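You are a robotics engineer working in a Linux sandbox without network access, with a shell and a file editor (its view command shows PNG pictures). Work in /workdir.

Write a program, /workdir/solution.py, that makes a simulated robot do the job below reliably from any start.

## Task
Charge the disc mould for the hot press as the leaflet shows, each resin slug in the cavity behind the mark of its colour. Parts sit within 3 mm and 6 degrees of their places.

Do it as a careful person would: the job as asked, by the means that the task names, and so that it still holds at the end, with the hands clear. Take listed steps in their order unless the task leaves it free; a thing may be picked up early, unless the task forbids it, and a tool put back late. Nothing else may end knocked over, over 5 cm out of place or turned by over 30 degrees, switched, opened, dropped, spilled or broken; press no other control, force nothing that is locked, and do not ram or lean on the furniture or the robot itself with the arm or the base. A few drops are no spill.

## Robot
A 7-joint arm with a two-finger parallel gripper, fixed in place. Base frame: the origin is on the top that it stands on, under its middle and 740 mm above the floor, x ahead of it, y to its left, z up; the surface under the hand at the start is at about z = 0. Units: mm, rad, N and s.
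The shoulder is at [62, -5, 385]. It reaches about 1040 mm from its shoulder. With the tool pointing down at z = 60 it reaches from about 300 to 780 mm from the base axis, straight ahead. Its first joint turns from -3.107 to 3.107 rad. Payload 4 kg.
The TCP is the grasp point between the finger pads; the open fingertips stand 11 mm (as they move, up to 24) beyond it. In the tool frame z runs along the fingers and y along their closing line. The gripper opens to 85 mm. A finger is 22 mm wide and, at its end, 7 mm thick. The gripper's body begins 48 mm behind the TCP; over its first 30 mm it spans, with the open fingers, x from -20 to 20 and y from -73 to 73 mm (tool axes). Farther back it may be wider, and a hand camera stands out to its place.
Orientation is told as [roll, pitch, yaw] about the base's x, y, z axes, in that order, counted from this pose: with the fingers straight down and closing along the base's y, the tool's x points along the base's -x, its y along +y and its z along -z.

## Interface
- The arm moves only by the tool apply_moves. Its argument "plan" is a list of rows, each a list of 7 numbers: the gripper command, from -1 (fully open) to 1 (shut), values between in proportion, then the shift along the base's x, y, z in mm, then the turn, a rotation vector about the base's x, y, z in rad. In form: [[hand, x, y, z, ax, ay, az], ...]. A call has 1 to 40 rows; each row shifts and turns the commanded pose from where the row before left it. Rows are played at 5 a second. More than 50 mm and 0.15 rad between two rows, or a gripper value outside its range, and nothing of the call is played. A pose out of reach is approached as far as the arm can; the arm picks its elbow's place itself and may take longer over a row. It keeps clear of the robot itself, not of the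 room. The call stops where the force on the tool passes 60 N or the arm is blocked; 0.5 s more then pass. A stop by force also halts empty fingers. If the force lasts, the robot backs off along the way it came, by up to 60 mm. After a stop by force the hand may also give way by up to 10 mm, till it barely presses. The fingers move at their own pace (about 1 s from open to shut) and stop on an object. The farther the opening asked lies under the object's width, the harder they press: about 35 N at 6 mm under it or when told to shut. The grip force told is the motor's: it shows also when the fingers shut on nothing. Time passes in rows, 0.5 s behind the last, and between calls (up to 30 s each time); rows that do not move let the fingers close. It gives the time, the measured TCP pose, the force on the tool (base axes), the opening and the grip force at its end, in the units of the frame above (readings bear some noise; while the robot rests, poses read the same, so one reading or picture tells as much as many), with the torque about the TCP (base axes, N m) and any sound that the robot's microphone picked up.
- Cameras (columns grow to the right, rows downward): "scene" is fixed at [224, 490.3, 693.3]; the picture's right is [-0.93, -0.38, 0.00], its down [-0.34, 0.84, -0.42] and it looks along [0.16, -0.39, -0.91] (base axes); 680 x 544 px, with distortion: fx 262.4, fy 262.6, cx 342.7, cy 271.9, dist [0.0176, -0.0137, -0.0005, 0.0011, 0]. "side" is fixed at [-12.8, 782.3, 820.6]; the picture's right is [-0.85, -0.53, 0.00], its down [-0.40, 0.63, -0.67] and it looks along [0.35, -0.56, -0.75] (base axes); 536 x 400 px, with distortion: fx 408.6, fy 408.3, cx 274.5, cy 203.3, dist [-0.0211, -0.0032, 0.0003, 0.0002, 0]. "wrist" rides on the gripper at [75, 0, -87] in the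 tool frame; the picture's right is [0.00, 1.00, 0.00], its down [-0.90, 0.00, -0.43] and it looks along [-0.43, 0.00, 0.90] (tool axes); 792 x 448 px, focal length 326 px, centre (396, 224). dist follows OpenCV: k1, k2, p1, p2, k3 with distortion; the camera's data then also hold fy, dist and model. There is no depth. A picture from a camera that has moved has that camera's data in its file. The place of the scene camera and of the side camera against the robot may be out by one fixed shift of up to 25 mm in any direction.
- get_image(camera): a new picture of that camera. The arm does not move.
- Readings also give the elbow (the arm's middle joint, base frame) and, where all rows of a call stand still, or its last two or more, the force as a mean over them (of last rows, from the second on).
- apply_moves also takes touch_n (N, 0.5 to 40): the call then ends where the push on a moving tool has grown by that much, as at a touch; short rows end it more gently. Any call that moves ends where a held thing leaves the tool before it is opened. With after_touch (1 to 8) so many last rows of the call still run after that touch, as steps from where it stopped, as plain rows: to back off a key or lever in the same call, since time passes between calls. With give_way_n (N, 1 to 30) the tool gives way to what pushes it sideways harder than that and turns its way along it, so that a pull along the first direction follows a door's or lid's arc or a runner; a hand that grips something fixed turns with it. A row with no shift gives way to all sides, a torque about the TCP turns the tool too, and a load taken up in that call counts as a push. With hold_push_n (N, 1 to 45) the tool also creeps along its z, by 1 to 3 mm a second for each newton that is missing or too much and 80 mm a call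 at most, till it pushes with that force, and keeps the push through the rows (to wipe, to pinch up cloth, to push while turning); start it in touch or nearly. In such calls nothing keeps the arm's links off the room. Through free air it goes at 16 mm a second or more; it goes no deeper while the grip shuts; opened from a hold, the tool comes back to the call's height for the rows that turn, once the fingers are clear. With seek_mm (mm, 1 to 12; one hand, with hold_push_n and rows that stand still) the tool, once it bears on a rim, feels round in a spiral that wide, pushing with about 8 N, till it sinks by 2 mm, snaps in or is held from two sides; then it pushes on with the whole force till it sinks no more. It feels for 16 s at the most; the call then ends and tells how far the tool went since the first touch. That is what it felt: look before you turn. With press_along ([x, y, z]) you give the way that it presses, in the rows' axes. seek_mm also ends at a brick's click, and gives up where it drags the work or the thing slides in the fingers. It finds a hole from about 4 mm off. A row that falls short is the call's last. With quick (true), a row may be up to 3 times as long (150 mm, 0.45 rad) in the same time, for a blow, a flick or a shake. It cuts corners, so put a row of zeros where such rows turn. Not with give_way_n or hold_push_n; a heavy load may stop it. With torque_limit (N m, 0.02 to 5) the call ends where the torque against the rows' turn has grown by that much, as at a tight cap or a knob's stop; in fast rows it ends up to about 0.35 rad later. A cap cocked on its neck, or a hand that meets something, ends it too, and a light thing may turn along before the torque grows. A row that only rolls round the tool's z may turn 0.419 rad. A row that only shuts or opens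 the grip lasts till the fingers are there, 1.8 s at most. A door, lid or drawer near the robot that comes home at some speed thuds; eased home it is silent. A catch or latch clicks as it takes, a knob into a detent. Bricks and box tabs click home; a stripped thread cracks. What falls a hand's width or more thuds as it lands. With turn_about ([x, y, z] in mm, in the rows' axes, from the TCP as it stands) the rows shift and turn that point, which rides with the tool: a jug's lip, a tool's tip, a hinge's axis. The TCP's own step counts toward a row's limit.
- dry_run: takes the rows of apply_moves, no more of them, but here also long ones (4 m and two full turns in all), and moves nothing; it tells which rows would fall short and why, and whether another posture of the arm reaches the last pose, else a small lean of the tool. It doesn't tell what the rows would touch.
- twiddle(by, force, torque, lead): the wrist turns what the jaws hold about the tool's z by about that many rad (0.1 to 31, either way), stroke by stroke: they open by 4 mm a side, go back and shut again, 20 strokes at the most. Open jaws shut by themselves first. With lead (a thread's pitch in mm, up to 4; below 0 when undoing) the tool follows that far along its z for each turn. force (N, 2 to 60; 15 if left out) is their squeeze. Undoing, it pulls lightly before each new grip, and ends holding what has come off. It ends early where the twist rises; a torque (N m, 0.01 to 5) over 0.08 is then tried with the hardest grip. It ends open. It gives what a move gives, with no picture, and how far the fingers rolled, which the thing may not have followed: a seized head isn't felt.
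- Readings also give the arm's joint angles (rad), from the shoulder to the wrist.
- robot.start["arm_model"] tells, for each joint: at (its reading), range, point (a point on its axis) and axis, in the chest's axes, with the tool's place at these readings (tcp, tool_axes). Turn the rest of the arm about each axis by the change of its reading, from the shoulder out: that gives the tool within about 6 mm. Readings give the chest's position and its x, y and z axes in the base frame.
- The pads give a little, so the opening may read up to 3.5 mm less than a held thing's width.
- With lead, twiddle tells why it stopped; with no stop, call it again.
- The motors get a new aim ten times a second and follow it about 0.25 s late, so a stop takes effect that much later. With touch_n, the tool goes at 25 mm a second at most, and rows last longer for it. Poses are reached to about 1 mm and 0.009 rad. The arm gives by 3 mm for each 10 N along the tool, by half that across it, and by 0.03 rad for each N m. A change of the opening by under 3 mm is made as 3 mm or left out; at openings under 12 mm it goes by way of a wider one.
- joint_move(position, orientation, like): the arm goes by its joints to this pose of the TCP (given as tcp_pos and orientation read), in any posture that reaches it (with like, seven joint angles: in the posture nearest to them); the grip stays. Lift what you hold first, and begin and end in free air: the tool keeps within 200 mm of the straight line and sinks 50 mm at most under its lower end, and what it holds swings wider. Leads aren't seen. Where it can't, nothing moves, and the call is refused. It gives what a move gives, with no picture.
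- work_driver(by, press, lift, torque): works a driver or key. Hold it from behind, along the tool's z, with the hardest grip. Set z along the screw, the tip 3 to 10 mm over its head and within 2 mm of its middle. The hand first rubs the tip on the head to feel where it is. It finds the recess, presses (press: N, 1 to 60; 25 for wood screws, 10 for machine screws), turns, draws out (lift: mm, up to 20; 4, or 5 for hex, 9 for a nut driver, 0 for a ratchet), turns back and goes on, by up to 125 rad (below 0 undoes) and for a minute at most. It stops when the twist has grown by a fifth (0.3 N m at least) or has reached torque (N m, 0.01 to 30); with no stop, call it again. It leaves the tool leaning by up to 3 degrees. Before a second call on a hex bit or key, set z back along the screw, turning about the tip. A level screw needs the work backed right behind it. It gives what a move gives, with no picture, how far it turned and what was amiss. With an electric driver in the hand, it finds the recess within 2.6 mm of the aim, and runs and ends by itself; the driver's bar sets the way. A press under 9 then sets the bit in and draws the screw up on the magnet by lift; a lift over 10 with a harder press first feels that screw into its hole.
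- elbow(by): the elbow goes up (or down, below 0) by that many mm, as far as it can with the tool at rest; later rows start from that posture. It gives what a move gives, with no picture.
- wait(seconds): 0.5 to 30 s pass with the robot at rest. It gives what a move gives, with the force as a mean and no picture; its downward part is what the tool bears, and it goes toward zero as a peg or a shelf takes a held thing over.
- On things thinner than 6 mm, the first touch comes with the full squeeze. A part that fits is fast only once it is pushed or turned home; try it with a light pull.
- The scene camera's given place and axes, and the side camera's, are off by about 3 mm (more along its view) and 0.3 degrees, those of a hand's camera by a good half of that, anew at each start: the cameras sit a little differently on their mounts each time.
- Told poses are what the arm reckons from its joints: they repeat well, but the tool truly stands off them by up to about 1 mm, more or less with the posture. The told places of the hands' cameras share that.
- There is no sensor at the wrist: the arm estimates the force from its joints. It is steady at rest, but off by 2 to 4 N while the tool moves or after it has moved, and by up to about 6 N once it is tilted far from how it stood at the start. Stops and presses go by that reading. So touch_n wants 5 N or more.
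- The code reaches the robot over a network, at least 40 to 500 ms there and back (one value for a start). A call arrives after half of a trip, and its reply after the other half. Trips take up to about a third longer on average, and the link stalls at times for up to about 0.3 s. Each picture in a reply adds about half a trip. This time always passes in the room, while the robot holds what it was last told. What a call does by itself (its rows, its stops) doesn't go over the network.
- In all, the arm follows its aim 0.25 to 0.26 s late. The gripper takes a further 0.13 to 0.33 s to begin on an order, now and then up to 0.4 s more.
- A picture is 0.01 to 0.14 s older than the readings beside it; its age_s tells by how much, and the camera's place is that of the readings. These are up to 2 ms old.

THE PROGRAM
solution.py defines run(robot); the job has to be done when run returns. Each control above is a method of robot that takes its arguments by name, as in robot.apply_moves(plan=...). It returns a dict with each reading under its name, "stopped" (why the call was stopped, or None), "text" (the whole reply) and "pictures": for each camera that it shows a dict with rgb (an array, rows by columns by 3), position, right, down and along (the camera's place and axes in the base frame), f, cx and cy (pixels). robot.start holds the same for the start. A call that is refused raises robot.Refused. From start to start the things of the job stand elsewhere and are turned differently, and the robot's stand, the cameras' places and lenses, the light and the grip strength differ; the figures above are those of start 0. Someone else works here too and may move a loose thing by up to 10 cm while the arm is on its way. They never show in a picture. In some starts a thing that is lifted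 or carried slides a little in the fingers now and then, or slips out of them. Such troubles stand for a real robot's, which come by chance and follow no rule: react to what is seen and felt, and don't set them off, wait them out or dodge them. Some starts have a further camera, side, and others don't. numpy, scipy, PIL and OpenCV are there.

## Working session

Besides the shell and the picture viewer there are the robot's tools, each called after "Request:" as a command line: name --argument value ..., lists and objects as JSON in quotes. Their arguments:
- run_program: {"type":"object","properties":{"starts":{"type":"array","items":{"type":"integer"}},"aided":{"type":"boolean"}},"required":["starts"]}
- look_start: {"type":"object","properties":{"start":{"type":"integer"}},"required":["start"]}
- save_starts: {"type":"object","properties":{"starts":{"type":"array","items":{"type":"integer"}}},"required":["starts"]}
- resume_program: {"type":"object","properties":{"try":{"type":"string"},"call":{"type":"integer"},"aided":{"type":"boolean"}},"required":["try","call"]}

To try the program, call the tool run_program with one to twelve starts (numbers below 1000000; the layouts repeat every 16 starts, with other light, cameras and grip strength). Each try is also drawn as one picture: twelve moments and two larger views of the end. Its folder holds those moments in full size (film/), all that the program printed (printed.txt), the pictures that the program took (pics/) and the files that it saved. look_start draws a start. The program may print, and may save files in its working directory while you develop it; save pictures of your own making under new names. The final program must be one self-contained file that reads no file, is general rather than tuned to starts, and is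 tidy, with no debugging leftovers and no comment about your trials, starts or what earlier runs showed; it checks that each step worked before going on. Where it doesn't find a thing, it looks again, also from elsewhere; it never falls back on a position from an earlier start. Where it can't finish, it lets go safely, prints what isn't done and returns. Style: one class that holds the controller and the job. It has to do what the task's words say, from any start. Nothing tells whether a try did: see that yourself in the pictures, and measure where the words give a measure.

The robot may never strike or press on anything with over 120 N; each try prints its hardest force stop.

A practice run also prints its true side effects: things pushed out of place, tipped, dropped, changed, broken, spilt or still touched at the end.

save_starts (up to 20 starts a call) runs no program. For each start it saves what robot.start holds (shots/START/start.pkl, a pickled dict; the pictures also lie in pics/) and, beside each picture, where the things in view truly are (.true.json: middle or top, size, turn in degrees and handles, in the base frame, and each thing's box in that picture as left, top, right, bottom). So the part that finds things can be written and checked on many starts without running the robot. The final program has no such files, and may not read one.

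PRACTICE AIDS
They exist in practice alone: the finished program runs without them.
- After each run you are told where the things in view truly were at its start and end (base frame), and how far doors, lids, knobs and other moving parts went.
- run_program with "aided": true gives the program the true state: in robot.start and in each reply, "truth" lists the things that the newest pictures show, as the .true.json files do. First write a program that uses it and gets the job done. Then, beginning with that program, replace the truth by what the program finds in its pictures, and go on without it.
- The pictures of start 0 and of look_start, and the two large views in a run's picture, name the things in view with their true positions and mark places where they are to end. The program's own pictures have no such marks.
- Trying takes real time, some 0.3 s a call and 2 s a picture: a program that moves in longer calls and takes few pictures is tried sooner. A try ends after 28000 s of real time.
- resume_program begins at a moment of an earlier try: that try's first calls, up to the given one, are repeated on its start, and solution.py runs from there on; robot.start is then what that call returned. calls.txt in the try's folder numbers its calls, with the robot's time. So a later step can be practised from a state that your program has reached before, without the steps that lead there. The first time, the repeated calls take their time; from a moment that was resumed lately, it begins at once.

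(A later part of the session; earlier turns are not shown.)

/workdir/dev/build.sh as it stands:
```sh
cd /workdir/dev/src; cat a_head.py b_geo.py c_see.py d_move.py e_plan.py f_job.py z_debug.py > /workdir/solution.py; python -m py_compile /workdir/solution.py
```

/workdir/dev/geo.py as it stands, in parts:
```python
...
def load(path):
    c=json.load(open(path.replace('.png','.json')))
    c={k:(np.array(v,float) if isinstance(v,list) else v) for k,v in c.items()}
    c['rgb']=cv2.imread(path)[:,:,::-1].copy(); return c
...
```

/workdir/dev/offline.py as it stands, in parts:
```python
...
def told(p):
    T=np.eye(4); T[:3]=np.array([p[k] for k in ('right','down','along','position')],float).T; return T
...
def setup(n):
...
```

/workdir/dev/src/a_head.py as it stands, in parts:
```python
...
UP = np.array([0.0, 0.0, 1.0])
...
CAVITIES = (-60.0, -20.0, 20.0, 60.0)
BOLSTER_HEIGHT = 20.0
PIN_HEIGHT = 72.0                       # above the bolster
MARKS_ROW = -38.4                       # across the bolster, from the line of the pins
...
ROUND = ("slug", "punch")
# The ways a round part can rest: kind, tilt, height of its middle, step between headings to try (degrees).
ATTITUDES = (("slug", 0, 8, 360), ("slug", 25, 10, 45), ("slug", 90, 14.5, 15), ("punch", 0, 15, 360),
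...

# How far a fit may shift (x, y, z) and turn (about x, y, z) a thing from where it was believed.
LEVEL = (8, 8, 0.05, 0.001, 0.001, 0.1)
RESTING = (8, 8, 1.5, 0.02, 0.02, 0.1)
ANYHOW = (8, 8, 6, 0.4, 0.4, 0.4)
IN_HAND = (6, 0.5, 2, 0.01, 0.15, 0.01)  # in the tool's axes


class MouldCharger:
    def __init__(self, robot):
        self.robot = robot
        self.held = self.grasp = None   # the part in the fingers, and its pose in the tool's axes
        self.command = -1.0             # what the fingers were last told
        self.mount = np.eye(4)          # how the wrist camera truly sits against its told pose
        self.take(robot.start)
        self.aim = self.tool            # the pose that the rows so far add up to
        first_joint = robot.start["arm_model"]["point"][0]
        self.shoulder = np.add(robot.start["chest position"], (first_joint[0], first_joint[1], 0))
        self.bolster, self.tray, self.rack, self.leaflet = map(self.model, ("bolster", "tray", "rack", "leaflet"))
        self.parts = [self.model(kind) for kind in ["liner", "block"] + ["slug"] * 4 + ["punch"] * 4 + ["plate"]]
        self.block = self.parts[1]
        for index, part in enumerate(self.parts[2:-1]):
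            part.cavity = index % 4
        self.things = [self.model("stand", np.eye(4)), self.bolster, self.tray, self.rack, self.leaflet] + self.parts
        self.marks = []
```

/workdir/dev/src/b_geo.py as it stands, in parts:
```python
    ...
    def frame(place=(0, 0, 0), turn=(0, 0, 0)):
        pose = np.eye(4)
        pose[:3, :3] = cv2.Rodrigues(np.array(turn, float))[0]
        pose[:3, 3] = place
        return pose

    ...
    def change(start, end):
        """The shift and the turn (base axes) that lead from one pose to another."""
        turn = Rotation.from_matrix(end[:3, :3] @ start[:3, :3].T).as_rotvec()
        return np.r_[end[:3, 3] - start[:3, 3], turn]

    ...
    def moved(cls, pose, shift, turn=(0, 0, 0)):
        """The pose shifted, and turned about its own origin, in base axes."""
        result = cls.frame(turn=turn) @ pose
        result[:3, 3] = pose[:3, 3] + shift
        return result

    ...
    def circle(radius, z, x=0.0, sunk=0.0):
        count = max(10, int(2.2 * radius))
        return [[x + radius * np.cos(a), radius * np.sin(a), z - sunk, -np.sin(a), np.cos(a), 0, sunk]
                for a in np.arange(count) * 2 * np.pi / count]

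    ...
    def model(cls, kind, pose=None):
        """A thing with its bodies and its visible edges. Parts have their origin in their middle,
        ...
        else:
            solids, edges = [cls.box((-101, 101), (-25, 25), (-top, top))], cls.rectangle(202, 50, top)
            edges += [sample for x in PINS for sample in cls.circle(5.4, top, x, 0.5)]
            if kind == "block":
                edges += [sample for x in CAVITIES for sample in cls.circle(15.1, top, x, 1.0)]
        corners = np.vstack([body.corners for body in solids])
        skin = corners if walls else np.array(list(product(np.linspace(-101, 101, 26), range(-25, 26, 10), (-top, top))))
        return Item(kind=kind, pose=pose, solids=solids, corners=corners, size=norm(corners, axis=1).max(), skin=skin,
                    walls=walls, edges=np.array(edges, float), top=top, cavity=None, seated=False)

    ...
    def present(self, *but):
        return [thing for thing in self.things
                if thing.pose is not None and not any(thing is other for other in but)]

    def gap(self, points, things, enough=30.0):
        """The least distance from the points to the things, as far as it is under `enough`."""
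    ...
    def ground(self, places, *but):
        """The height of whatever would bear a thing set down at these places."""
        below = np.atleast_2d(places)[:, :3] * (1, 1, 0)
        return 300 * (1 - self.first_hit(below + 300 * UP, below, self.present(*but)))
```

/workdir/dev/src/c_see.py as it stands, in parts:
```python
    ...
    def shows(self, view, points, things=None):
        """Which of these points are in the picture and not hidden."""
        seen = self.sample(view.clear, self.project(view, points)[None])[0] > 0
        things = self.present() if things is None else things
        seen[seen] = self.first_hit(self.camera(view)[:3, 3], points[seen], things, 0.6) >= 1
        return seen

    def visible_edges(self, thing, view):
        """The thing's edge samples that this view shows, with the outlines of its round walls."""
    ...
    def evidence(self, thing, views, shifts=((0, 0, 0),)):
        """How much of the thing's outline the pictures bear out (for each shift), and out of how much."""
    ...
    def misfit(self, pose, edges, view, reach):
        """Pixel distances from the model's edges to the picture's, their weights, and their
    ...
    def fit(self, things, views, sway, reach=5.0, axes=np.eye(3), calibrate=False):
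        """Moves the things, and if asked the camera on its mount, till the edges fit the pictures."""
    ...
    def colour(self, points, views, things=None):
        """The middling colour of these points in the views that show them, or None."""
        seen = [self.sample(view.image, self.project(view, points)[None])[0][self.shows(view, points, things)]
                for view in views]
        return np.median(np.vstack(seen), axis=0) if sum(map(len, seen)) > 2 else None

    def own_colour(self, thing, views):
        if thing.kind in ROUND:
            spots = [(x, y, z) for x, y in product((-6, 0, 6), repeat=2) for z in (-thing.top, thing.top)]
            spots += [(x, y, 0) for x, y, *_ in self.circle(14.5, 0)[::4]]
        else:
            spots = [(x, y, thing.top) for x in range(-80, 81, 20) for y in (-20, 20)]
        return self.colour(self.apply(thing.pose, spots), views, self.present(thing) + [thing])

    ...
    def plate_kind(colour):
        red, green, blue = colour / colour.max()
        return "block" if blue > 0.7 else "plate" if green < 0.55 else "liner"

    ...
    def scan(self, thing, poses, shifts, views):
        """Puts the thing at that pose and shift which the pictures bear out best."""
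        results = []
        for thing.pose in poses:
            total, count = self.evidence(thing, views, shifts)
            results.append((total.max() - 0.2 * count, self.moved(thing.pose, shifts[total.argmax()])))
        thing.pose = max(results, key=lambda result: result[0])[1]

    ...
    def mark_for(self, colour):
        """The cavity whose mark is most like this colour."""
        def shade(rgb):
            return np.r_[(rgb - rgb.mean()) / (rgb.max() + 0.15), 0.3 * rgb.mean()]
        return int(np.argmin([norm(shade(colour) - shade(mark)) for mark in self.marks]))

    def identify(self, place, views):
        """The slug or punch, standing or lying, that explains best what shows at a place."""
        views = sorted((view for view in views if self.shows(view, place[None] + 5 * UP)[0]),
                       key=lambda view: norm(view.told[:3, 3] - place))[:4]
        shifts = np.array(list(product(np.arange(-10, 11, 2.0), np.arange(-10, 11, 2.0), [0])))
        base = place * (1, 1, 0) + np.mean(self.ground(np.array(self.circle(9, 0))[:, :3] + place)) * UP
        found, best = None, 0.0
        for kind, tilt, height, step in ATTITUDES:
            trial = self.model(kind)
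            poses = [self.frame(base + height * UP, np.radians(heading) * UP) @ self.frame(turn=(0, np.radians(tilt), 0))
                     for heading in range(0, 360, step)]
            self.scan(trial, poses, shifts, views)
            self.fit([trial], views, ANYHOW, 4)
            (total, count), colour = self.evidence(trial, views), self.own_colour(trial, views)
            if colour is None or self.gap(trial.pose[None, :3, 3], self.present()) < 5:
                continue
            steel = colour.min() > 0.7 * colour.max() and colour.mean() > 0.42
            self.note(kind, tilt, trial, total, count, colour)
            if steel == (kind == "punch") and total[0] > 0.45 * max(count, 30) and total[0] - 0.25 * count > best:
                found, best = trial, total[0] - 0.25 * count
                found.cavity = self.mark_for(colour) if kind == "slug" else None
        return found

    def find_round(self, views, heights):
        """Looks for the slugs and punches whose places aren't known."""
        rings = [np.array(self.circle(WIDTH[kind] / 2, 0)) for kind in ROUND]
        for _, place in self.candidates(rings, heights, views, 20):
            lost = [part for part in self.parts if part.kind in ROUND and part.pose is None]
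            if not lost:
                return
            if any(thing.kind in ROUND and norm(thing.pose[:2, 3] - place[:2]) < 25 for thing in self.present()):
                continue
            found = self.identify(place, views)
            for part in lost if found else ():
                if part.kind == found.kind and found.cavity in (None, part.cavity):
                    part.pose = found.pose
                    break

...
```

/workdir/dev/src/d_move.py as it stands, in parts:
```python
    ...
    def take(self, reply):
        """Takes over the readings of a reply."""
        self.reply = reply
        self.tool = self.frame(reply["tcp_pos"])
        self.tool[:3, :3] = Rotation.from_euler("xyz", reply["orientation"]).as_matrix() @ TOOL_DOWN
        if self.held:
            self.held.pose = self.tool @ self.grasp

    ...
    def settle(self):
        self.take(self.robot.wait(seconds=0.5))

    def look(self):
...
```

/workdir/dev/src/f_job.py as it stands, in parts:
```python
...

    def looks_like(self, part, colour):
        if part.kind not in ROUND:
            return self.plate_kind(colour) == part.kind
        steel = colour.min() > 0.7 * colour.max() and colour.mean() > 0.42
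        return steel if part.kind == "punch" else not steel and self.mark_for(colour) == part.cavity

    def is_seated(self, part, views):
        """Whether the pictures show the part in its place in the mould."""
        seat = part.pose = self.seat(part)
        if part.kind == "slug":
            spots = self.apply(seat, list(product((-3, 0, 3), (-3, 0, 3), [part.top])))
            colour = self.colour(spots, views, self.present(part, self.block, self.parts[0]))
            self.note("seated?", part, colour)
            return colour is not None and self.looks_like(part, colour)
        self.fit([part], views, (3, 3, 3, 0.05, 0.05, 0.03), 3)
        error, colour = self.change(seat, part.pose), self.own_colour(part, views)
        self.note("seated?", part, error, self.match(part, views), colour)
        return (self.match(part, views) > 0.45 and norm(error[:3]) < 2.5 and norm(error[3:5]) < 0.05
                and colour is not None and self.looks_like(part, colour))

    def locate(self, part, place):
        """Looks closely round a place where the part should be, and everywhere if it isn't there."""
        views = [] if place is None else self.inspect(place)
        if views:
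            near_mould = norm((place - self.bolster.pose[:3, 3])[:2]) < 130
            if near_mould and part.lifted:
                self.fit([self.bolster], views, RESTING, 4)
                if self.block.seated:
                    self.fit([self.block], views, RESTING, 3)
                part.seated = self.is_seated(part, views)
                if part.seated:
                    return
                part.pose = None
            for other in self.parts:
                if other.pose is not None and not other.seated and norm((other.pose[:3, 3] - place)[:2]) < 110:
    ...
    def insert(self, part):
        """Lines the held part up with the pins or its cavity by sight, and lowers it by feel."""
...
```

View /workdir/start0/pics/000_scene.png

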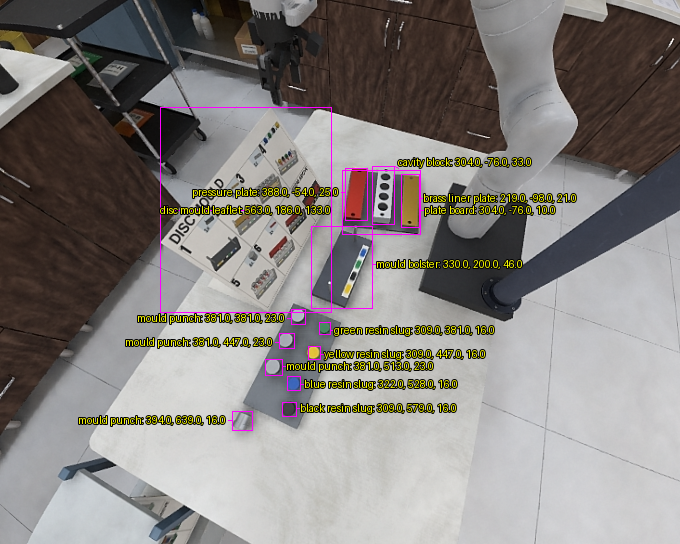

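```bash
cd /workdir; sed -n 1,12p runs/009_start32/calls.txt | cut -c1-300; grep -v -E "^ *[0-9.]+ #[0-9]+ (slug|punch) [0-9]+ " runs/009_start32/log.txt | cut -c1-200 | head -60
```

```text
1 1.4 s apply_moves
2 10.3 s joint_move
3 11.4 s wait
4 11.4 s get_image
5 12.4 s apply_moves
6 13.5 s wait
7 13.6 s get_image
8 16.4 s apply_moves
9 17.5 s wait
10 17.6 s get_image
11 21.9 s apply_moves
12 22.9 s wait
  10.3 #2 swing [0.42 0.22 0.000 1.83 0.000 1.09 -0.42] [0.43 0.22 0.026 1.83 -0.003 1.09 -0.41] None
  74.7 #34 confirm liner@[219.6 -97.2 21.6] y104.6 t0.4 0.97 [0.77 0.61 0.27]
  74.7 #34 confirm block@[303.8 -75.7 33.8] y104.5 t0.2 0.98 [1.05 1.06 1.10]
  74.7 #35 plan liner True 7.98 T[-6.12 0.000 14.7] tilt -24 [-0.87 295.8 36.3 0.19 0.38 -0.45] [0.89 428.4 35.7 -0.26 0.32 0.68]
  81.8 #39 confirm liner@[219.0 -95.9 20.9] y104.5 t0.2 0.96 [0.90 0.73 0.33]
  84.4 #42 confirm liner@[219.5 -97.1 21.1] y104.5 t0.4 0.95 [0.89 0.72 0.33]
  89.8 #45 gripped 49.9 32.1 [-0.78 -0.12 0.026 -0.001 0.002 -0.002] [-2.40 0.70 0.000]
  91.7 #46 lifted 49.9 [-2.50 0.000 -2.40] [0.16 -0.25 -0.29] [-1.48 0.081 0.63 -0.001 0.002 -0.002]
 100.3 #49 in hand liner@[329.6 202.5 115.3] y-89.8 t0.5 [0.65 0.45 -0.29 -0.007 0.004 0.002] 0.88
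 102.4 #52 in hand liner@[329.3 201.8 102.5] y-89.8 t0.3 [-0.37 -0.042 -0.065 -0.003 0.000 -0.000] 0.87
 102.4 #52 align [0.27 -0.26 -0.53 0.002 0.004 -0.003] target [0.000 0.000 0.000 0.000 0.000 0.000] 0.000 [0.000 2.70 -2.80] [0.70 0.81 -0.28 1.91 0.59 0.90 0.16]
 108.5 #54 lowered 9.45 0.68 [-0.17 -0.24 10.1 -0.002 -0.004 0.003] [1.70 3.90 -1.70] [-0.52 -0.11 -0.10]
 118.9 #63 seated? liner@[329.1 201.3 20.5] y-90.1 t0.4 [-0.21 0.34 0.26 0.001 -0.002 -0.002] 0.95 [0.86 0.70 0.31]
 125.2 #69 confirm block@[303.6 -75.2 33.6] y104.5 t0.7 0.99 [1.02 1.04 1.07]
 125.2 #69 confirm plate@[387.8 -53.2 25.0] y104.6 t0.4 0.98 [0.90 0.28 0.23]
 125.2 #70 plan block True 2.00 T[-0.34 0.000 15.4] tilt -8 [-0.42 283.7 49.0 0.10 0.099 -0.89] [0.74 362.4 49.7 -0.11 0.091 0.83]
 130.7 #74 confirm block@[303.7 -75.6 33.9] y104.5 t0.4 0.99 [1.06 1.08 1.12]
 133.2 #77 confirm block@[303.7 -75.5 33.8] y104.5 t0.0 0.98 [1.06 1.07 1.11]
 137.9 #80 gripped 49.9 32.7 [-0.77 0.028 1.59 0.003 -0.001 -0.002] [-1.90 -0.40 1.40]
 139.7 #81 lifted 49.9 [-1.90 -1.30 -6.20] [0.17 -0.48 -0.050] [-0.47 0.13 1.49 0.005 0.003 0.000]
 148.7 #84 in hand block@[328.4 202.1 126.0] y-90.3 t0.2 [0.58 0.94 -0.19 0.004 0.001 0.005] 0.92
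 150.7 #87 in hand block@[327.4 200.8 115.0] y-89.8 t0.2 [-0.22 -0.64 0.16 -0.002 -0.001 -0.001] 0.93
 150.7 #87 align [1.73 0.090 -1.69 0.001 -0.001 -0.002] target [0.000 0.000 0.000 0.000 0.000 0.000] 0.000 [-0.20 0.90 -4.10] [0.50 0.65 -0.33 2.13 0.58 0.57 0.28]
 152.8 #90 in hand block@[328.7 201.1 114.5] y-89.9 t0.2 [0.25 -0.012 -0.022 0.000 -0.000 0.000] 0.94
 152.8 #90 align [0.44 -0.17 -1.17 0.001 -0.001 -0.002] target [0.000 0.000 0.000 0.000 0.000 0.000] 0.000 [-0.80 1.20 -4.90] [0.50 0.65 -0.33 2.13 0.58 0.57 0.28]
 159.7 #92 lowered 0.000 0.37 [-0.44 0.37 0.37 -0.001 0.002 0.002] [1.50 1.40 0.10] [-0.22 -0.030 -0.060]
 170.6 #101 seated? block@[328.9 201.3 34.7] y-89.9 t1.2 [-0.47 0.13 0.32 0.000 0.034 0.000] 0.94 [0.98 1.00 1.04]
 176.1 #107 confirm slug2@[307.9 382.2 16.7] y-47.0 t1.9 0.91 [0.29 0.64 0.42]
 176.1 #107 confirm slug3@[320.9 529.6 16.8] y-133.3 t3.8 0.94 [0.29 0.49 0.90]
 176.1 #107 confirm punch0@[380.1 447.6 22.5] y-1.3 t1.0 0.80 [0.80 0.82 0.87]
 176.1 #107 confirm punch1@[379.7 514.6 23.9] y1.6 t1.5 0.83 [0.82 0.85 0.89]
 176.1 #107 confirm punch2@[380.0 382.5 23.1] y-85.3 t0.5 0.62 [0.90 0.93 1.00]
 176.1 #108 plan slug True 2.42 T[0.000 0.000 22.3] tilt -0 [1.06 524.4 39.2 0.005 0.037 -0.13] [0.76 379.9 52.0 0.014 0.015 0.84]
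 180.8 #112 confirm slug0@[308.1 448.4 17.5] y-3.4 t2.6 0.96 [1.08 0.92 0.24]
 183.2 #115 confirm slug0@[308.1 448.4 17.4] y-2.5 t2.4 0.96 [0.95 0.79 0.23]
 187.8 #118 gripped 28.3 33.5 [-1.22 -0.63 1.65 0.003 0.001 0.002] [-3.40 0.40 0.30]
 189.6 #119 lifted 28.3 [-1.20 1.90 -0.30] [-0.29 -0.18 -0.27] [-1.02 -0.23 2.35 0.002 0.001 0.003]
 193.3 #122 in hand slug0@[327.1 261.4 114.3] y35.4 t5.3 [-0.86 -0.43 1.18 -0.001 0.093 0.000] 0.86
 195.9 #125 in hand slug0@[326.9 260.5 66.6] y35.7 t5.2 [0.37 -0.31 0.028 -0.001 -0.089 -0.000] 0.77
 195.9 #125 align [1.99 -1.93 -2.05 0.090 0.007 -0.002] target [-0.11 -0.53 -0.19 0.001 -0.000 -0.002] 0.89 [-1.20 0.20 -0.10] [0.60 0.78 -0.31 2.03 0.58 0.50 0.25]
 198.0 #128 in hand slug0@[327.5 260.5 67.6] y36.0 t1.1 [0.63 0.006 -0.26 -0.001 0.004 0.000] 0.87
 198.0 #128 align [1.23 0.60 -2.82 -0.003 0.001 0.000] target [0.066 0.27 0.16 0.001 -0.000 0.001] 0.89 [-0.30 2.10 -0.80] [0.52 0.76 -0.33 2.09 0.59 0.39 0.29]
 200.2 #131 in hand slug0@[327.6 260.6 67.6] y36.0 t1.1 [-0.079 0.10 -0.043 -0.001 0.000 0.000] 0.86
 200.2 #131 align [1.20 0.61 -2.78 -0.002 0.001 0.000] target [0.087 0.048 0.037 0.001 -0.000 0.000] 0.89 [-0.30 2.20 -0.90] [0.52 0.76 -0.33 2.09 0.59 0.39 0.29]
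 202.7 #133 lowered 18.0 2.54 [-0.60 -0.61 20.6 0.006 -0.004 -0.002] [4.10 1.60 -0.90] [-0.080 -0.040 0.060]
 205.8 #137 in hand slug0@[327.0 260.4 67.0] y36.0 t1.0 [-0.14 -0.16 -0.090 -0.001 0.000 0.000] 0.86
 205.8 #137 align [1.74 0.53 -2.22 -0.002 0.002 0.000] target [-0.062 -0.22 -0.081 0.000 -0.000 -0.000] 0.89 [-0.70 0.30 -1.80] [0.52 0.76 -0.33 2.10 0.59 0.38 0.28]
 207.9 #140 in hand slug0@[327.0 260.4 67.0] y35.9 t1.0 [0.005 -0.018 -0.041 -0.001 -0.001 0.000] 0.85
 207.9 #140 align [1.77 0.51 -2.26 -0.002 0.003 0.000] target [0.002 0.005 -0.007 0.000 -0.000 -0.000] 0.90 [-0.70 0.30 -1.80] [0.52 0.76 -0.33 2.10 0.59 0.38 0.28]
 209.9 #143 in hand slug0@[327.0 260.6 67.0] y36.0 t0.9 [0.11 -0.005 -0.004 -0.001 0.000 0.000] 0.86
 209.9 #143 align [1.78 0.49 -2.25 -0.002 0.003 0.000] target [-0.018 0.091 0.001 0.000 -0.000 -0.000] 0.89 [-0.70 0.30 -1.80] [0.52 0.76 -0.33 2.10 0.59 0.38 0.28]
 212.5 #145 lowered 18.2 2.30 [-0.68 -0.59 20.4 0.004 -0.005 0.001] [1.20 0.90 0.50] [0.070 -0.19 0.010]
 222.4 #154 seated? slug0@[328.6 261.2 29.6] y-89.9 t0.9 [0.86 0.73 0.29]
 229.1 #160 confirm slug3@[320.6 528.9 16.4] y-127.6 t1.7 0.94 [0.24 0.45 0.86]
 229.1 #160 confirm punch1@[379.6 514.5 24.0] y4.4 t1.2 0.74 [0.90 0.93 0.98]
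 229.1 #160 confirm punch3@[392.9 640.3 17.4] y130.0 t82.2 0.57 [0.66 0.65 0.65]
 229.1 #161 plan slug True 2.16 T[0.000 0.000 22.3] tilt -0 [1.17 618.5 39.7 -0.004 -0.037 -0.10] [0.68 351.9 51.9 0.010 0.012 0.075]
 234.7 #165 confirm slug1@[307.4 579.6 15.7] y4.8 t3.2 0.90 [0.27 0.27 0.28]
 237.3 #168 confirm slug1@[307.9 580.3 17.3] y-2.1 t2.6 0.88 [0.25 0.26 0.27]
 241.7 #171 gripped 28.8 32.5 [-2.15 -0.78 2.52 0.002 -0.001 -0.002] [-1.20 1.40 0.60]
```

```bash
cd /workdir; ls runs/009_start33/pics | head -8;  ls runs/009_start33/pics | wc -l; cat runs/009_start33/pics/$(ls runs/009_start33/pics | grep json | tail -1) | head -c 900; echo; tail -22 runs/009_start33/log.txt | cut -c1-200; cat dev/offline.py
```

```text
000_scene.json
000_scene.png
000_side.json
000_side.png
000_wrist.json
000_wrist.png
005_wrist.json
005_wrist.png
176
{"position": [484.8, 594.8, 232.1], "right": [0.7677, -0.6408, -0.0007], "down": [-0.5779, -0.6929, 0.431], "along": [-0.2767, -0.3306, -0.9023], "f": 325.5, "cx": 396.0, "cy": 224.0, "age_s": 0.026}
 385.9 #309 punch 0 punch@[330.4 447.6 22.3] y1.1 t1.4 [114.5] 151 [0.80 0.82 0.87]
 385.9 #309 punch 20 punch@[330.9 444.6 21.8] y85.8 t13.7 [88.6] 122 [0.80 0.82 0.87]
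 385.9 #309 punch 83 punch@[330.2 448.0 23.1] y-148.7 t85.9 [61.3] 184 [0.38 0.39 0.42]
 385.9 #309 punch 180 punch@[331.1 449.3 24.1] y-178.8 t177.7 [82.7] 179 [0.80 0.82 0.86]
 385.9 #310 plan punch True 0.18 T[0.000 0.000 25.3] tilt -0 [1.02 515.6 47.7 0.011 -0.022 0.21] [0.78 314.5 77.7 0.011 0.010 0.45]
 389.5 #314 confirm punch1@[330.8 446.0 20.1] y1.1 t3.8 0.82 [0.84 0.86 0.89]
 392.0 #317 confirm punch1@[329.9 444.8 19.4] y0.9 t6.3 0.85 [0.81 0.82 0.85]
 396.8 #320 gripped 33.5 41.6 [-0.30 -0.21 -0.29 -0.002 0.011 -0.002] [-1.50 1.20 1.30]
 398.7 #321 lifted 33.5 [0.000 0.40 -0.80] [-0.060 0.010 0.050] [-0.20 -0.81 0.11 -0.004 0.012 -0.000]
 402.4 #324 in hand punch1@[279.6 223.0 140.9] y0.7 t0.9 [2.40 -0.48 -3.61 0.008 0.14 -0.000] 0.76
 405.1 #327 in hand punch1@[278.8 221.5 70.9] y0.7 t1.5 [0.85 0.058 -0.21 0.005 0.007 -0.000] 0.65
 405.1 #327 align [0.48 -0.44 0.24 -0.005 -0.010 0.000] target [0.21 -0.049 -0.26 0.000 0.000 -0.001] 0.91 [0.40 2.20 -1.40] [0.55 0.71 -0.26 2.26 0.50 0.27 -0.005]
 408.3 #329 stopped stopped in row 7: the force on the tool changed by as much as was asked; the commanded pose now lies on the row's line, as far along as the tool got [279.8 218.0 74.4] [1.90 1.20 1
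 408.3 #329 lowered 0.000 0.96 [0.42 0.34 0.96 -0.001 0.007 0.000] [1.90 1.20 1.20] [-0.14 0.30 -0.070]
 417.2 #338 seated? punch1@[279.2 221.6 53.1] y-90.0 t3.5 [0.065 0.51 0.51 0.034 0.034 -0.000] 0.73 [0.80 0.82 0.87]
 424.1 #344 slug 0 slug@[479.9 501.1 6.93] y-0.5 t4.0 [47.3] 103 [0.85 0.86 0.90]
 424.1 #344 slug 25 slug@[478.2 504.3 11.4] y132.4 t28.7 [55.5] 115 [0.85 0.86 0.90]
 424.1 #344 slug 90 slug@[478.9 508.3 15.9] y-71.8 t91.9 [35.7] 116 [0.85 0.86 0.89]
 424.1 #344 punch 0 punch@[479.5 502.4 16.6] y-4.4 t3.4 [105.5] 135 [0.86 0.88 0.91]
 424.1 #344 punch 20 punch@[477.4 504.8 15.8] y-40.9 t15.6 [91.6] 137 [0.86 0.87 0.90]
 424.1 #344 punch 83 punch@[476.1 502.3 14.7] y177.9 t83.7 [47.8] 190 [0.82 0.83 0.84]
 424.1 #344 punch 180 punch@[478.9 504.5 13.8] y174.5 t173.0 [117.9] 175 [0.85 0.87 0.90]
import sys,pickle,time,numpy as np,cv2
src=''.join(open('/workdir/dev/src/'+f).read() for f in ('a_head.py','b_geo.py','c_see.py'))
exec(src)
M=MouldCharger
def told(p):
    T=np.eye(4); T[:3]=np.array([p[k] for k in ('right','down','along','position')],float).T; return T
CIT=M.frame((75,0,-87.4))@M.frame(turn=(0,-np.arcsin(.4305),0))@M.frame(turn=(0,0,np.pi/2))
def setup(n):
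    d=pickle.load(open(f'/workdir/data/{n}.pkl','rb'))
    m=M.__new__(M); m.mount=np.eye(4); m.note=lambda *a:None
    m.bolster,m.tray,m.rack,m.leaflet=[M.model(k) for k in ('bolster','tray','rack','leaflet')]
    m.parts=[M.model(k) for k in ['liner','block']+['slug']*4+['punch']*4+['plate']]
    for i in range(8): m.parts[2+i].cavity=i%4
    m.things=[M.model('stand',np.eye(4)),m.bolster,m.tray,m.rack,m.leaflet]+m.parts
    views=[]
    for v in d['views']:
        m.tool=told(v['pic'])@inv(CIT)
        if not views: m.find_pads(m.make_view(v['pic'],v['width']))
        views.append(m.make_view(v['pic'],v['width'])); views[-1].rgb=v['pic']['rgb']; views[-1].tag=v['tag']
    return m,views,d
def draw(m,view,things=None,k=2):
    im=cv2.resize((np.clip(view.image*200,0,255)).astype(np.uint8)[:,:,::-1],None,fx=k,fy=k,interpolation=cv2.INTER_CUBIC)
    im[cv2.resize(view.clear,None,fx=k,fy=k)==0,0]=160
    for t in things or m.present():
        if len(t.edges)==0: continue
        e=m.visible_edges(t,view)
        for p in m.trace(t.pose,e,view)[1]: cv2.circle(im,(int(round((p[0]+.5)*k-.5)),int(round((p[1]+.5)*k-.5))),1,(255,0,255),-1)
    return im
def desc(t):
    if t.pose is None: return t.kind+' LOST'
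    R=t.pose[:3,:3]
    return '%s %s yaw %.1f tilt %.1f'%(t.kind,np.round(t.pose[:3,3],1),np.degrees(np.arctan2(R[1,0],R[0,0])),np.degrees(np.arccos(np.clip(R[2,2],-1,1))))
def flats(m,V):
    done=[]
    for t,h in ((m.parts[1],46),(m.parts[-1],30),(m.parts[0],22),(m.bolster,20),(m.tray,8)):
        m.find_flat(t,V,[h],LEVEL)
        if t.pose is not None: done.append(t); m.fit(done,V,LEVEL,5,calibrate=True)
    m.find_flat(m.rack,V,[8],LEVEL)
    m.find_leaflet(V)
    m.marks=m.read_marks(V)

KEY=dict(bolster='bolster',tray='charge',rack='plate board',leaflet='leaflet',liner='liner',block='block',slug='slug',punch='punch',plate='pressure')
def err(m,t,truth,V):
    if t.pose is None: return t.kind+' LOST!!!!!'
    c=[x for x in truth if KEY[t.kind] in x['name']]; x=min(c,key=lambda x:norm(np.array(x['centre'][:2])-t.pose[:2,3]))
    e=t.pose[:3,3]-x['centre']; tilt=np.degrees(np.arccos(np.clip(t.pose[2,2],-1,1)))
    if t.kind not in HEIGHT: e[2]=0
    return '%s%s %.1f%s q%.2f'%(x['name'][:3] if t.kind=='slug' else t.kind[:3],t.cavity if t.kind=='slug' else '',norm(e),' t%d/%d'%(tilt,x['tilt']) if tilt>4 or x['tilt'] else '',m.match(t,V))
if __name__=='__main__':
    for n in sys.argv[1:]:
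        m,views,d=setup(int(n)); V=views[:8]; t0=time.time()
        flats(m,V); t1=time.time()
        pickle.dump(([t.pose for t in m.things],m.mount,m.marks),open(f'/tmp/flat{n}.pkl','wb'))
        m.find_round(V,[16,24,32,40]); t2=time.time()
        print(n,'%.0f+%.0fs'%(t1-t0,t2-t1),'|'.join(err(m,t,d['truth'],V) for t in m.things[1:]),flush=True)
```

```bash
cd /workdir; python - <<'EOF'
import re
def sub(f, a, b, n=1):
    p='/workdir/dev/src/'+f; s=open(p).read(); assert s.count(a)>=1,(f,a); open(p,'w').write(s.replace(a,b) if n==0 else s.replace(a,b,n))
sub('a_head.py','BOLSTER_HEIGHT = 20.0','BOLSTER_HEIGHT = 19.0')
sub('a_head.py','PIN_HEIGHT = 72.0 ','PIN_HEIGHT = 72.7 ')
s=open('/workdir/dev/src/a_head.py').read()
i=s.index('# The ways a round part'); j=s.index('class MouldCharger')
s=s[:i]+'''
# How far a fit may shift (x, y, z) and turn (about x, y, z) a thing from where it was believed.
LEVEL = (8, 8, 0.05, 0.001, 0.001, 0.1)
RESTING = (8, 8, 0.5, 0.02, 0.02, 0.1)
ANYHOW = (8, 8, 6, 0.4, 0.4, 0.4)
IN_HAND = (6, 0.5, 2, 0.01, 0.05, 0.01)  # in the tool's axes

# The ways a round part can rest: kind, tilt and step between headings to try (degrees), height of its
# middle, freedom in a fit, and how much more evidence it takes to believe in it.
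ATTITUDES = (("slug", 0, 360, 8, LEVEL, 0), ("slug", 20, 45, 10, ANYHOW, 6), ("slug", 90, 15, 14.5, RESTING, 3),
             ("punch", 0, 360, 15, LEVEL, 0), ("punch", 15, 45, 16, ANYHOW, 8), ("punch", 83, 15, 16, RESTING, 3),
             ("punch", 180, 360, 15, LEVEL, 8))


'''+s[j:]
open('/workdir/dev/src/a_head.py','w').write(s)
sub('b_geo.py','top=top, cavity=None, seated=False)','top=top, sway=RESTING, cavity=None,\n                    handled=False, seated=False)')
s=open('/workdir/dev/src/c_see.py').read()
i=s.index('    def identify('); j=s.index('    def find_round(')
s=s[:i]+'''    def looks_like(self, part, colour):
        if colour is None:
            return False
        if part.kind not in ROUND:
            return self.plate_kind(colour) == part.kind
        steel = colour.min() > 0.7 * colour.max() and colour.mean() > 0.42
        return steel if part.kind == "punch" else not steel and part.cavity in (None, self.mark_for(colour))

    def identify(self, place, views):
        """The slug or punch, standing or lying, that explains best what shows at a place."""
        views = sorted((view for view in views if self.shows(view, place[None] + 5 * UP)[0]),
                       key=lambda view: norm(view.told[:3, 3] - place))[:4]
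        shifts = np.array(list(product(np.arange(-10, 11, 2.0), np.arange(-10, 11, 2.0), [0])))
        base = place * (1, 1, 0) + np.mean(self.ground(np.array(self.circle(9, 0))[:, :3] + place)) * UP
        found, best = None, 0.0
        for kind, tilt, step, height, sway, doubt in ATTITUDES:
            trial = self.model(kind)
            poses = [self.frame(base + height * UP, np.radians(heading) * UP) @ self.frame(turn=(0, np.radians(tilt), 0))
                     for heading in range(0, 360, step)]
            self.scan(trial, poses, shifts, views)
            if sway is not ANYHOW:
                trial.pose[2, 3] = self.ground(trial.pose[:3, 3])[0] + height
            self.fit([trial], views, sway, 4)
            (total, count), colour = self.evidence(trial, views), self.own_colour(trial, views)
            if not self.looks_like(trial, colour) or self.gap(trial.pose[None, :3, 3], self.present()) < 5:
                continue
            self.note("-", kind, tilt, trial, total, count, colour)
            score = total[0] - 0.4 * count - doubt
            if total[0] > 0.45 * max(count, 30) and score > best:
                found, best = trial, score
                found.sway, found.cavity = sway, self.mark_for(colour) if kind == "slug" else None
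        return found

'''+s[j:]
s=s.replace("                    part.pose = found.pose\n","                    part.pose, part.sway = found.pose, found.sway\n")
open('/workdir/dev/src/c_see.py','w').write(s)
sub('d_move.py','''        self.take(self.robot.wait(seconds=0.5))
''','''        """Lets the arm come to rest, and draws the sum of the rows towards where it does rest."""
        self.take(self.robot.wait(seconds=0.5))
        self.aim = self.moved(self.aim, *(0.6 * self.change(self.aim, self.tool)).reshape(2, 3))
''')
EOF
sed -i 's/(m.bolster,20)/(m.bolster,19)/; s/(m.parts\[1\],46)/(m.parts[1],46)/' dev/offline.py
(python dev/offline.py 16 17 18 19 20 21 22 23 > /tmp/o1.txt 2>&1 &  python dev/offline.py 24 25 26 27 28 29 30 31 > /tmp/o2.txt 2>&1; wait); cat /tmp/o1.txt /tmp/o2.txt | sed 's/|lea[^|]*//; s/|tra[^|]*//; s/|rac[^|]*//'
```

```text
16 18+4s bol 0.3 q0.82|lin 0.2 q0.92|blo 0.8 q0.96|yel0 0.2 q0.92|bla1 0.3 q0.85|gre2 0.3 q0.79|blu3 0.2 q0.88|pun 0.1 q0.71|pun 0.2 q0.75|pun 0.2 q0.76|pun 0.3 t84/83 q0.55|pla 0.5 q0.93
17 18+5s bol 1.3 q0.85|lin 0.7 q0.91|blo 0.9 q0.96|yel0 1.5 q0.92|bla1 2.2 t6/0 q0.83|gre2 1.3 q0.82|blu3 1.8 q0.89|pun 1.4 q0.76|pun 1.5 q0.76|pun 2.2 q0.67|pun 1.7 t83/83 q0.56|pla 1.0 q0.94
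18 17+4s bol 0.1 q0.89|lin 0.6 q0.94|blo 0.7 q0.97|yel0 0.5 q0.95|bla1 0.3 q0.89|gre2 0.7 q0.85|blu3 0.4 q0.90|pun 0.8 q0.79|pun 0.6 q0.78|pun 1.5 q0.70|pun 1.2 t18/20 q0.63|pla 0.7 q0.94
19 17+5s bol 1.4 q0.82|lin 1.8 q0.94|blo 1.7 q0.97|yel0 1.1 q0.93|bla1 1.1 q0.87|gre2 1.2 q0.85|blu3 1.2 q0.88|pun 1.1 q0.80|pun 1.3 q0.75|pun 0.8 q0.58|pun 1.7 q0.73|pla 1.9 q0.94
20 19+4s bol 1.0 q0.79|lin 0.6 q0.92|blo 0.6 q0.96|yel0 1.3 q0.92|bla1 1.2 q0.84|gre2 1.3 q0.79|blu3 1.4 q0.89|pun 1.2 q0.77|pun 1.1 q0.79|pun 1.3 q0.67|pun 1.8 t18/21 q0.64|pla 0.7 q0.94
21 18+4s bol 0.8 q0.83|lin 1.5 q0.92|blo 0.9 q0.96|yel0 1.3 q0.93|bla1 1.6 q0.86|gre2 1.2 q0.81|blu3 1.3 q0.90|pun 1.2 q0.76|pun 1.2 q0.74|pun 1.2 q0.72|pun 1.8 t83/83 q0.47|pla 1.1 q0.94
22 20+5s bol 0.5 q0.86|lin 0.7 q0.91|blo 0.7 q0.97|yel0 0.4 q0.93|bla1 0.5 q0.81|gre2 0.5 q0.83|blu3 0.4 q0.88|pun 0.6 q0.77|pun 0.6 q0.76|pun 0.5 q0.69|pun 2.0 q0.64|pla 0.1 q0.93
23 19+5s bol 0.4 q0.85|lin 0.8 q0.93|blo 0.6 q0.97|yel0 0.5 q0.93|bla1 0.6 q0.84|gre2 0.2 q0.84|blu3 0.5 q0.89|pun 0.1 q0.80|pun 0.3 q0.77|pun 1.0 q0.57|pun 1.4 q0.65|pla 0.6 q0.95
24 18+4s bol 1.0 q0.80|lin 1.4 q0.88|blo 1.1 q0.94|yel0 1.3 q0.92|bla1 1.3 q0.88|gre2 1.1 q0.79|blu3 1.3 q0.86|pun 1.3 q0.79|pun 1.1 q0.79|pun 1.3 t179/0 q0.52|pun 1.7 q0.59|pla 1.6 q0.91
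25 18+5s bol 0.9 q0.89|lin 1.2 q0.96|blo 0.9 q0.97|yel0 1.1 q0.93|bla1 0.9 t28/30 q0.85|gre2 1.1 q0.85|blu3 0.7 q0.92|pun 0.6 q0.80|pun 0.8 q0.76|pun 0.8 q0.81|pun 1.9 q0.74|pla 0.9 q0.96
26 18+4s bol 0.7 q0.84|lin 0.8 q0.92|blo 0.1 q0.96|yel0 0.7 q0.92|bla1 1.2 t25/26 q0.79|gre2 0.6 q0.81|blu3 0.8 q0.89|pun 0.6 q0.77|pun 0.8 q0.75|pun 0.7 q0.69|pun 1.5 t179/0 q0.52|pla 0.4 q0.93
27 17+5s bol 0.9 q0.83|lin 1.0 q0.93|blo 1.0 q0.97|yel0 0.8 q0.91|bla1 0.6 q0.83|gre2 1.0 q0.81|blu3 0.8 q0.89|pun 1.0 q0.73|pun 0.9 q0.69|pun 3.0 t8/0 q0.61|pun 0.4 q0.67|pla 1.0 q0.94
28 19+5s bol 2.5 q0.90|lin 3.0 q0.93|blo 2.0 q0.98|yel0 2.6 q0.91|bla1 4.1 t4/0 q0.88|gre2 1.5 q0.83|blu3 1.5 q0.88|pun 2.1 q0.79|pun 1.7 q0.70|pun 2.1 q0.66|pun 2.3 q0.66|pla 2.4 q0.94
29 18+5s bol 0.6 q0.87|lin 1.0 q0.94|blo 1.0 q0.96|yel0 0.5 q0.93|bla1 0.2 q0.87|gre2 0.5 q0.83|blu3 0.2 q0.90|pun 0.6 q0.79|pun 0.4 q0.77|pun 1.3 t17/19 q0.58|pun 1.2 q0.64|pla 1.1 q0.94
30 20+5s bol 1.3 q0.87|lin 1.2 q0.94|blo 1.4 q0.97|yel0 1.0 q0.94|bla1 1.3 q0.87|gre2 1.0 q0.86|blu3 1.2 q0.91|pun 0.8 q0.78|pun 0.8 q0.77|pun 1.0 q0.77|pun 1.0 q0.60|pla 1.5 q0.95
31 19+5s bol 1.7 q0.91|lin 2.4 q0.94|blo 2.0 q0.97|yel0 1.6 q0.95|bla1 1.8 q0.89|gre2 1.7 q0.88|blu3 1.8 q0.92|pun 2.0 q0.81|pun 1.9 q0.80|pun 2.0 q0.77|pun 2.4 q0.66|pla 2.0 q0.95
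```

```bash
cd /workdir; python - <<'EOF'
import cv2,glob,json,numpy as np
fs=sorted(glob.glob('runs/009_start33/pics/*_wrist.png'))[-2:]
ims=[]
for f in fs:
    j=json.load(open(f[:-3]+'json')); im=cv2.imread(f)
    R=np.array([j['right'],j['down'],j['along']]); l=R@(np.array([479.5,502.4,15])-j['position'])
    u,v=(j['f']*l[:2]/l[2]+[j['cx'],j['cy']]).astype(int)
    ims.append(cv2.resize(im[v-55:v+55,u-60:u+60],None,fx=5,fy=5,interpolation=cv2.INTER_CUBIC))
print(fs)
cv2.imwrite('/tmp/a.png',np.hstack(ims))
EOF
```

```text
['runs/009_start33/pics/378_wrist.png', 'runs/009_start33/pics/381_wrist.png']
```

View /tmp/a.png

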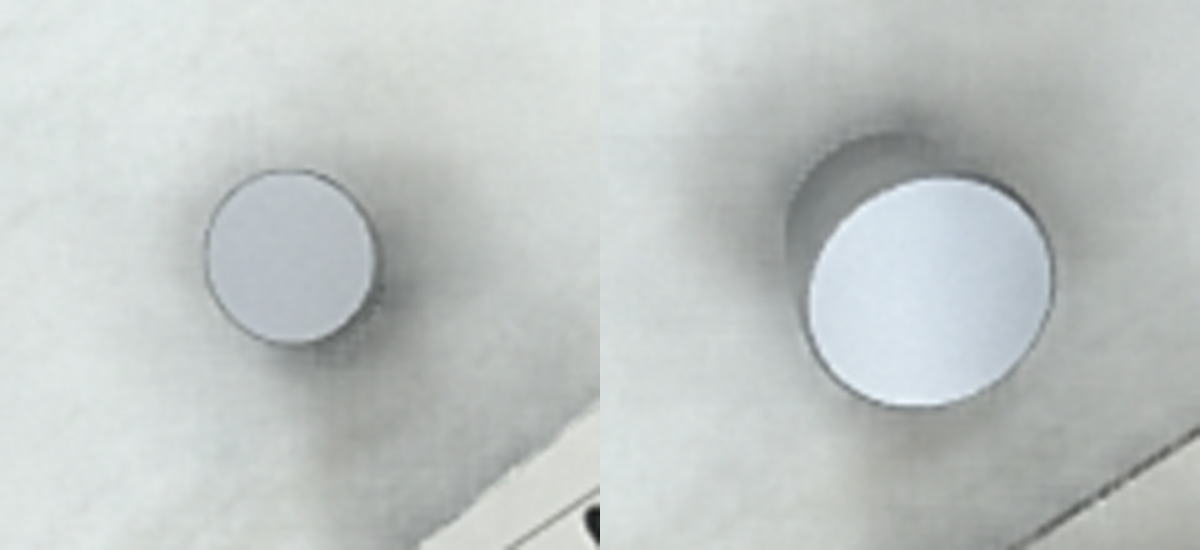

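```bash
cd /workdir; cat > dev/ident.py <<'EOF'
import sys; sys.path.insert(0,'/workdir/dev')
from offline import *
def sharp(m,t,views,reach=1.0):
    tot=0
    for v in views:
        e=m.visible_edges(t,v)
        if len(e): tot+=m.misfit(t.pose,e,v,reach)[1].sum()
    return tot
for n in sys.argv[1:]:
    m,views,d=setup(int(n))
    poses,m.mount,m.marks=pickle.load(open(f'/tmp/flat{n}.pkl','rb'))
    for t,p in zip(m.things,poses): t.pose=p
    if n=='16': print([v.tag for v in views])
    out=[]
    for x in d['truth']:
        if 'slug' not in x['name'] and 'punch' not in x['name']: continue
        c=np.array(x['centre'],float)
        for name,V in (('far',views[:8]),('near',views[8:])):
            V=sorted((v for v in V if m.shows(v,c[None]+5*UP)[0]),key=lambda v:norm(v.told[:3,3]-c))[:4 if name=='far' else 2]
            if len(V)<2: continue
            rec=[]
            m.note=lambda _,kind,tilt,trial,total,count,col: rec.append((kind,tilt,np.degrees(np.arccos(np.clip(trial.pose[2,2],-1,1))),norm(trial.pose[:3,3]-c),total[0],count,sharp(m,trial,V)))
            m.identify(c+(1.5,-1,0),V)
            out.append((int(n),x['name'],x['tilt'],c,name,rec))
    pickle.dump(out,open(f'/tmp/id{n}.pkl','wb'))
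EOF
(python dev/ident.py 16 17 18 19 20 21 22 23 &  python dev/ident.py 24 25 26 27 28 29 30 31; wait)
cat > /tmp/ev.py <<'EOF'
import pickle,numpy as np,itertools
D=[r for n in range(16,32) for r in pickle.load(open(f'/tmp/id{n}.pkl','rb'))]
doubt={('slug',0):0,('slug',20):6,('slug',90):3,('punch',0):0,('punch',15):8,('punch',83):3,('punch',180):8}
for a,b,p in ((1,0,.4),(1,0,.5),(0,1,.3),(0,1,.4),(0,1,.5),(.5,.5,.4),(.5,.5,.5)):
    M=[]
    for n,name,tilt,c,w,rec in D:
        sc=lambda r:a*r[4]+b*r[6]-p*r[5]-doubt[r[:2]]
        good=[sc(r) for r in rec if abs(r[2]-tilt)<9 and r[3]<5]; bad=[sc(r) for r in rec if not(abs(r[2]-tilt)<9 and r[3]<5)]
        if good: M.append((round(max(good)-max(bad,default=-99),1),n,name[:9],tilt,w,round(max(good),1)))
    M.sort(); print(a,b,p,len(M),len(D),M[:7], 'low',sorted(x[-1] for x in M)[:4])
EOF
python /tmp/ev.py
```

```text
['survey', 'survey', 'survey', 'survey', 'survey', 'survey', 'survey', 'survey', ('close', 'mould punch', [394.0, 639.0, 16.0]), ('close', 'mould punch', [394.0, 639.0, 16.0]), ('close', 'black resin slug', [309.0, 579.0, 16.0]), ('close', 'black resin slug', [309.0, 579.0, 16.0]), ('close', 'yellow resin slug', [309.0, 447.0, 16.0]), ('close', 'yellow resin slug', [309.0, 447.0, 16.0])]
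1 0 0.4 238 252 [(np.float64(-21.5), 24, 'black res', 0, 'near', np.float64(-7.2)), (np.float64(-13.6), 27, 'mould pun', 0, 'near', np.float64(28.6)), (np.float64(-12.3), 26, 'mould pun', 0, 'near', np.float64(20.5)), (np.float64(-4.6), 24, 'mould pun', 0, 'far', np.float64(31.0)), (np.float64(-2.1), 18, 'mould pun', 20, 'near', np.float64(27.7)), (np.float64(-0.9), 20, 'mould pun', 21, 'near', np.float64(12.5)), (np.float64(-0.9), 25, 'mould pun', 0, 'far', np.float64(95.2))] low [np.float64(-7.2), np.float64(2.2), np.float64(12.5), np.float64(12.6)]
1 0 0.5 238 252 [(np.float64(-21.5), 24, 'black res', 0, 'near', np.float64(-17.3)), (np.float64(-17.6), 27, 'mould pun', 0, 'near', np.float64(14.7)), (np.float64(-14.7), 26, 'mould pun', 0, 'near', np.float64(9.7)), (np.float64(-1.3), 20, 'mould pun', 21, 'near', np.float64(-1.5)), (np.float64(-0.6), 18, 'mould pun', 20, 'near', np.float64(16.3)), (np.float64(0.6), 24, 'mould pun', 0, 'far', np.float64(1.5)), (np.float64(1.8), 23, 'mould pun', 0, 'near', np.float64(18.0))] low [np.float64(-17.3), np.float64(-15.4), np.float64(-9.0), np.float64(-1.5)]
0 1 0.3 238 252 [(np.float64(-16.0), 23, 'mould pun', 0, 'near', np.float64(4.9)), (np.float64(-13.9), 22, 'mould pun', 0, 'near', np.float64(5.5)), (np.float64(-13.6), 24, 'black res', 0, 'near', np.float64(-3.2)), (np.float64(-12.3), 16, 'blue resi', 0, 'near', np.float64(10.0)), (np.float64(-10.0), 28, 'mould pun', 0, 'near', np.float64(5.4)), (np.float64(-8.4), 16, 'mould pun', 0, 'near', np.float64(-1.5)), (np.float64(-7.1), 26, 'mould pun', 0, 'near', np.float64(6.5))] low [np.float64(-3.2), np.float64(-1.5), np.float64(-1.5), np.float64(-0.9)]
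0 1 0.4 238 252 [(np.float64(-17.6), 23, 'mould pun', 0, 'near', np.float64(-4.4)), (np.float64(-15.7), 22, 'mould pun', 0, 'near', np.float64(-3.5)), (np.float64(-13.6), 24, 'black res', 0, 'near', np.float64(-13.3)), (np.float64(-13.5), 28, 'mould pun', 0, 'near', np.float64(-8.0)), (np.float64(-13.3), 16, 'mould pun', 0, 'near', np.float64(-16.6)), (np.float64(-12.9), 16, 'blue resi', 0, 'near', np.float64(1.1)), (np.float64(-9.5), 26, 'mould pun', 0, 'near', np.float64(-4.3))] low [np.float64(-16.6), np.float64(-15.5), np.float64(-15.5), np.float64(-14.6)]
0 1 0.5 238 252 [(np.float64(-19.2), 23, 'mould pun', 0, 'near', np.float64(-13.7)), (np.float64(-18.2), 16, 'mould pun', 0, 'near', np.float64(-31.7)), (np.float64(-17.5), 22, 'mould pun', 0, 'near', np.float64(-12.5)), (np.float64(-17.0), 28, 'mould pun', 0, 'near', np.float64(-21.4)), (np.float64(-13.6), 24, 'black res', 0, 'near', np.float64(-23.4)), (np.float64(-13.5), 16, 'blue resi', 0, 'near', np.float64(-7.8)), (np.float64(-11.9), 26, 'mould pun', 0, 'near', np.float64(-15.1))] low [np.float64(-44.8), np.float64(-43.3), np.float64(-40.5), np.float64(-39.8)]
0.5 0.5 0.4 238 252 [(np.float64(-17.6), 24, 'black res', 0, 'near', np.float64(-10.2)), (np.float64(-10.9), 26, 'mould pun', 0, 'near', np.float64(8.1)), (np.float64(-6.8), 27, 'mould pun', 0, 'near', np.float64(12.8)), (np.float64(-5.9), 22, 'mould pun', 0, 'near', np.float64(15.9)), (np.float64(-4.2), 23, 'mould pun', 0, 'near', np.float64(20.4)), (np.float64(-3.2), 18, 'mould pun', 20, 'near', np.float64(8.8)), (np.float64(-3.1), 28, 'mould pun', 0, 'near', np.float64(18.7))] low [np.float64(-10.2), np.float64(-1.5), np.float64(-1.3), np.float64(1.9)]
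0.5 0.5 0.5 238 252 [(np.float64(-17.6), 24, 'black res', 0, 'near', np.float64(-20.3)), (np.float64(-13.3), 26, 'mould pun', 0, 'near', np.float64(-2.7)), (np.float64(-10.8), 27, 'mould pun', 0, 'near', np.float64(-1.1)), (np.float64(-7.7), 22, 'mould pun', 0, 'near', np.float64(6.9)), (np.float64(-7.5), 16, 'mould pun', 0, 'near', np.float64(-6.4)), (np.float64(-6.6), 28, 'mould pun', 0, 'near', np.float64(5.3)), (np.float64(-5.8), 23, 'mould pun', 0, 'near', np.float64(11.1))] low [np.float64(-20.9), np.float64(-20.3), np.float64(-16.3), np.float64(-15.6)]
```

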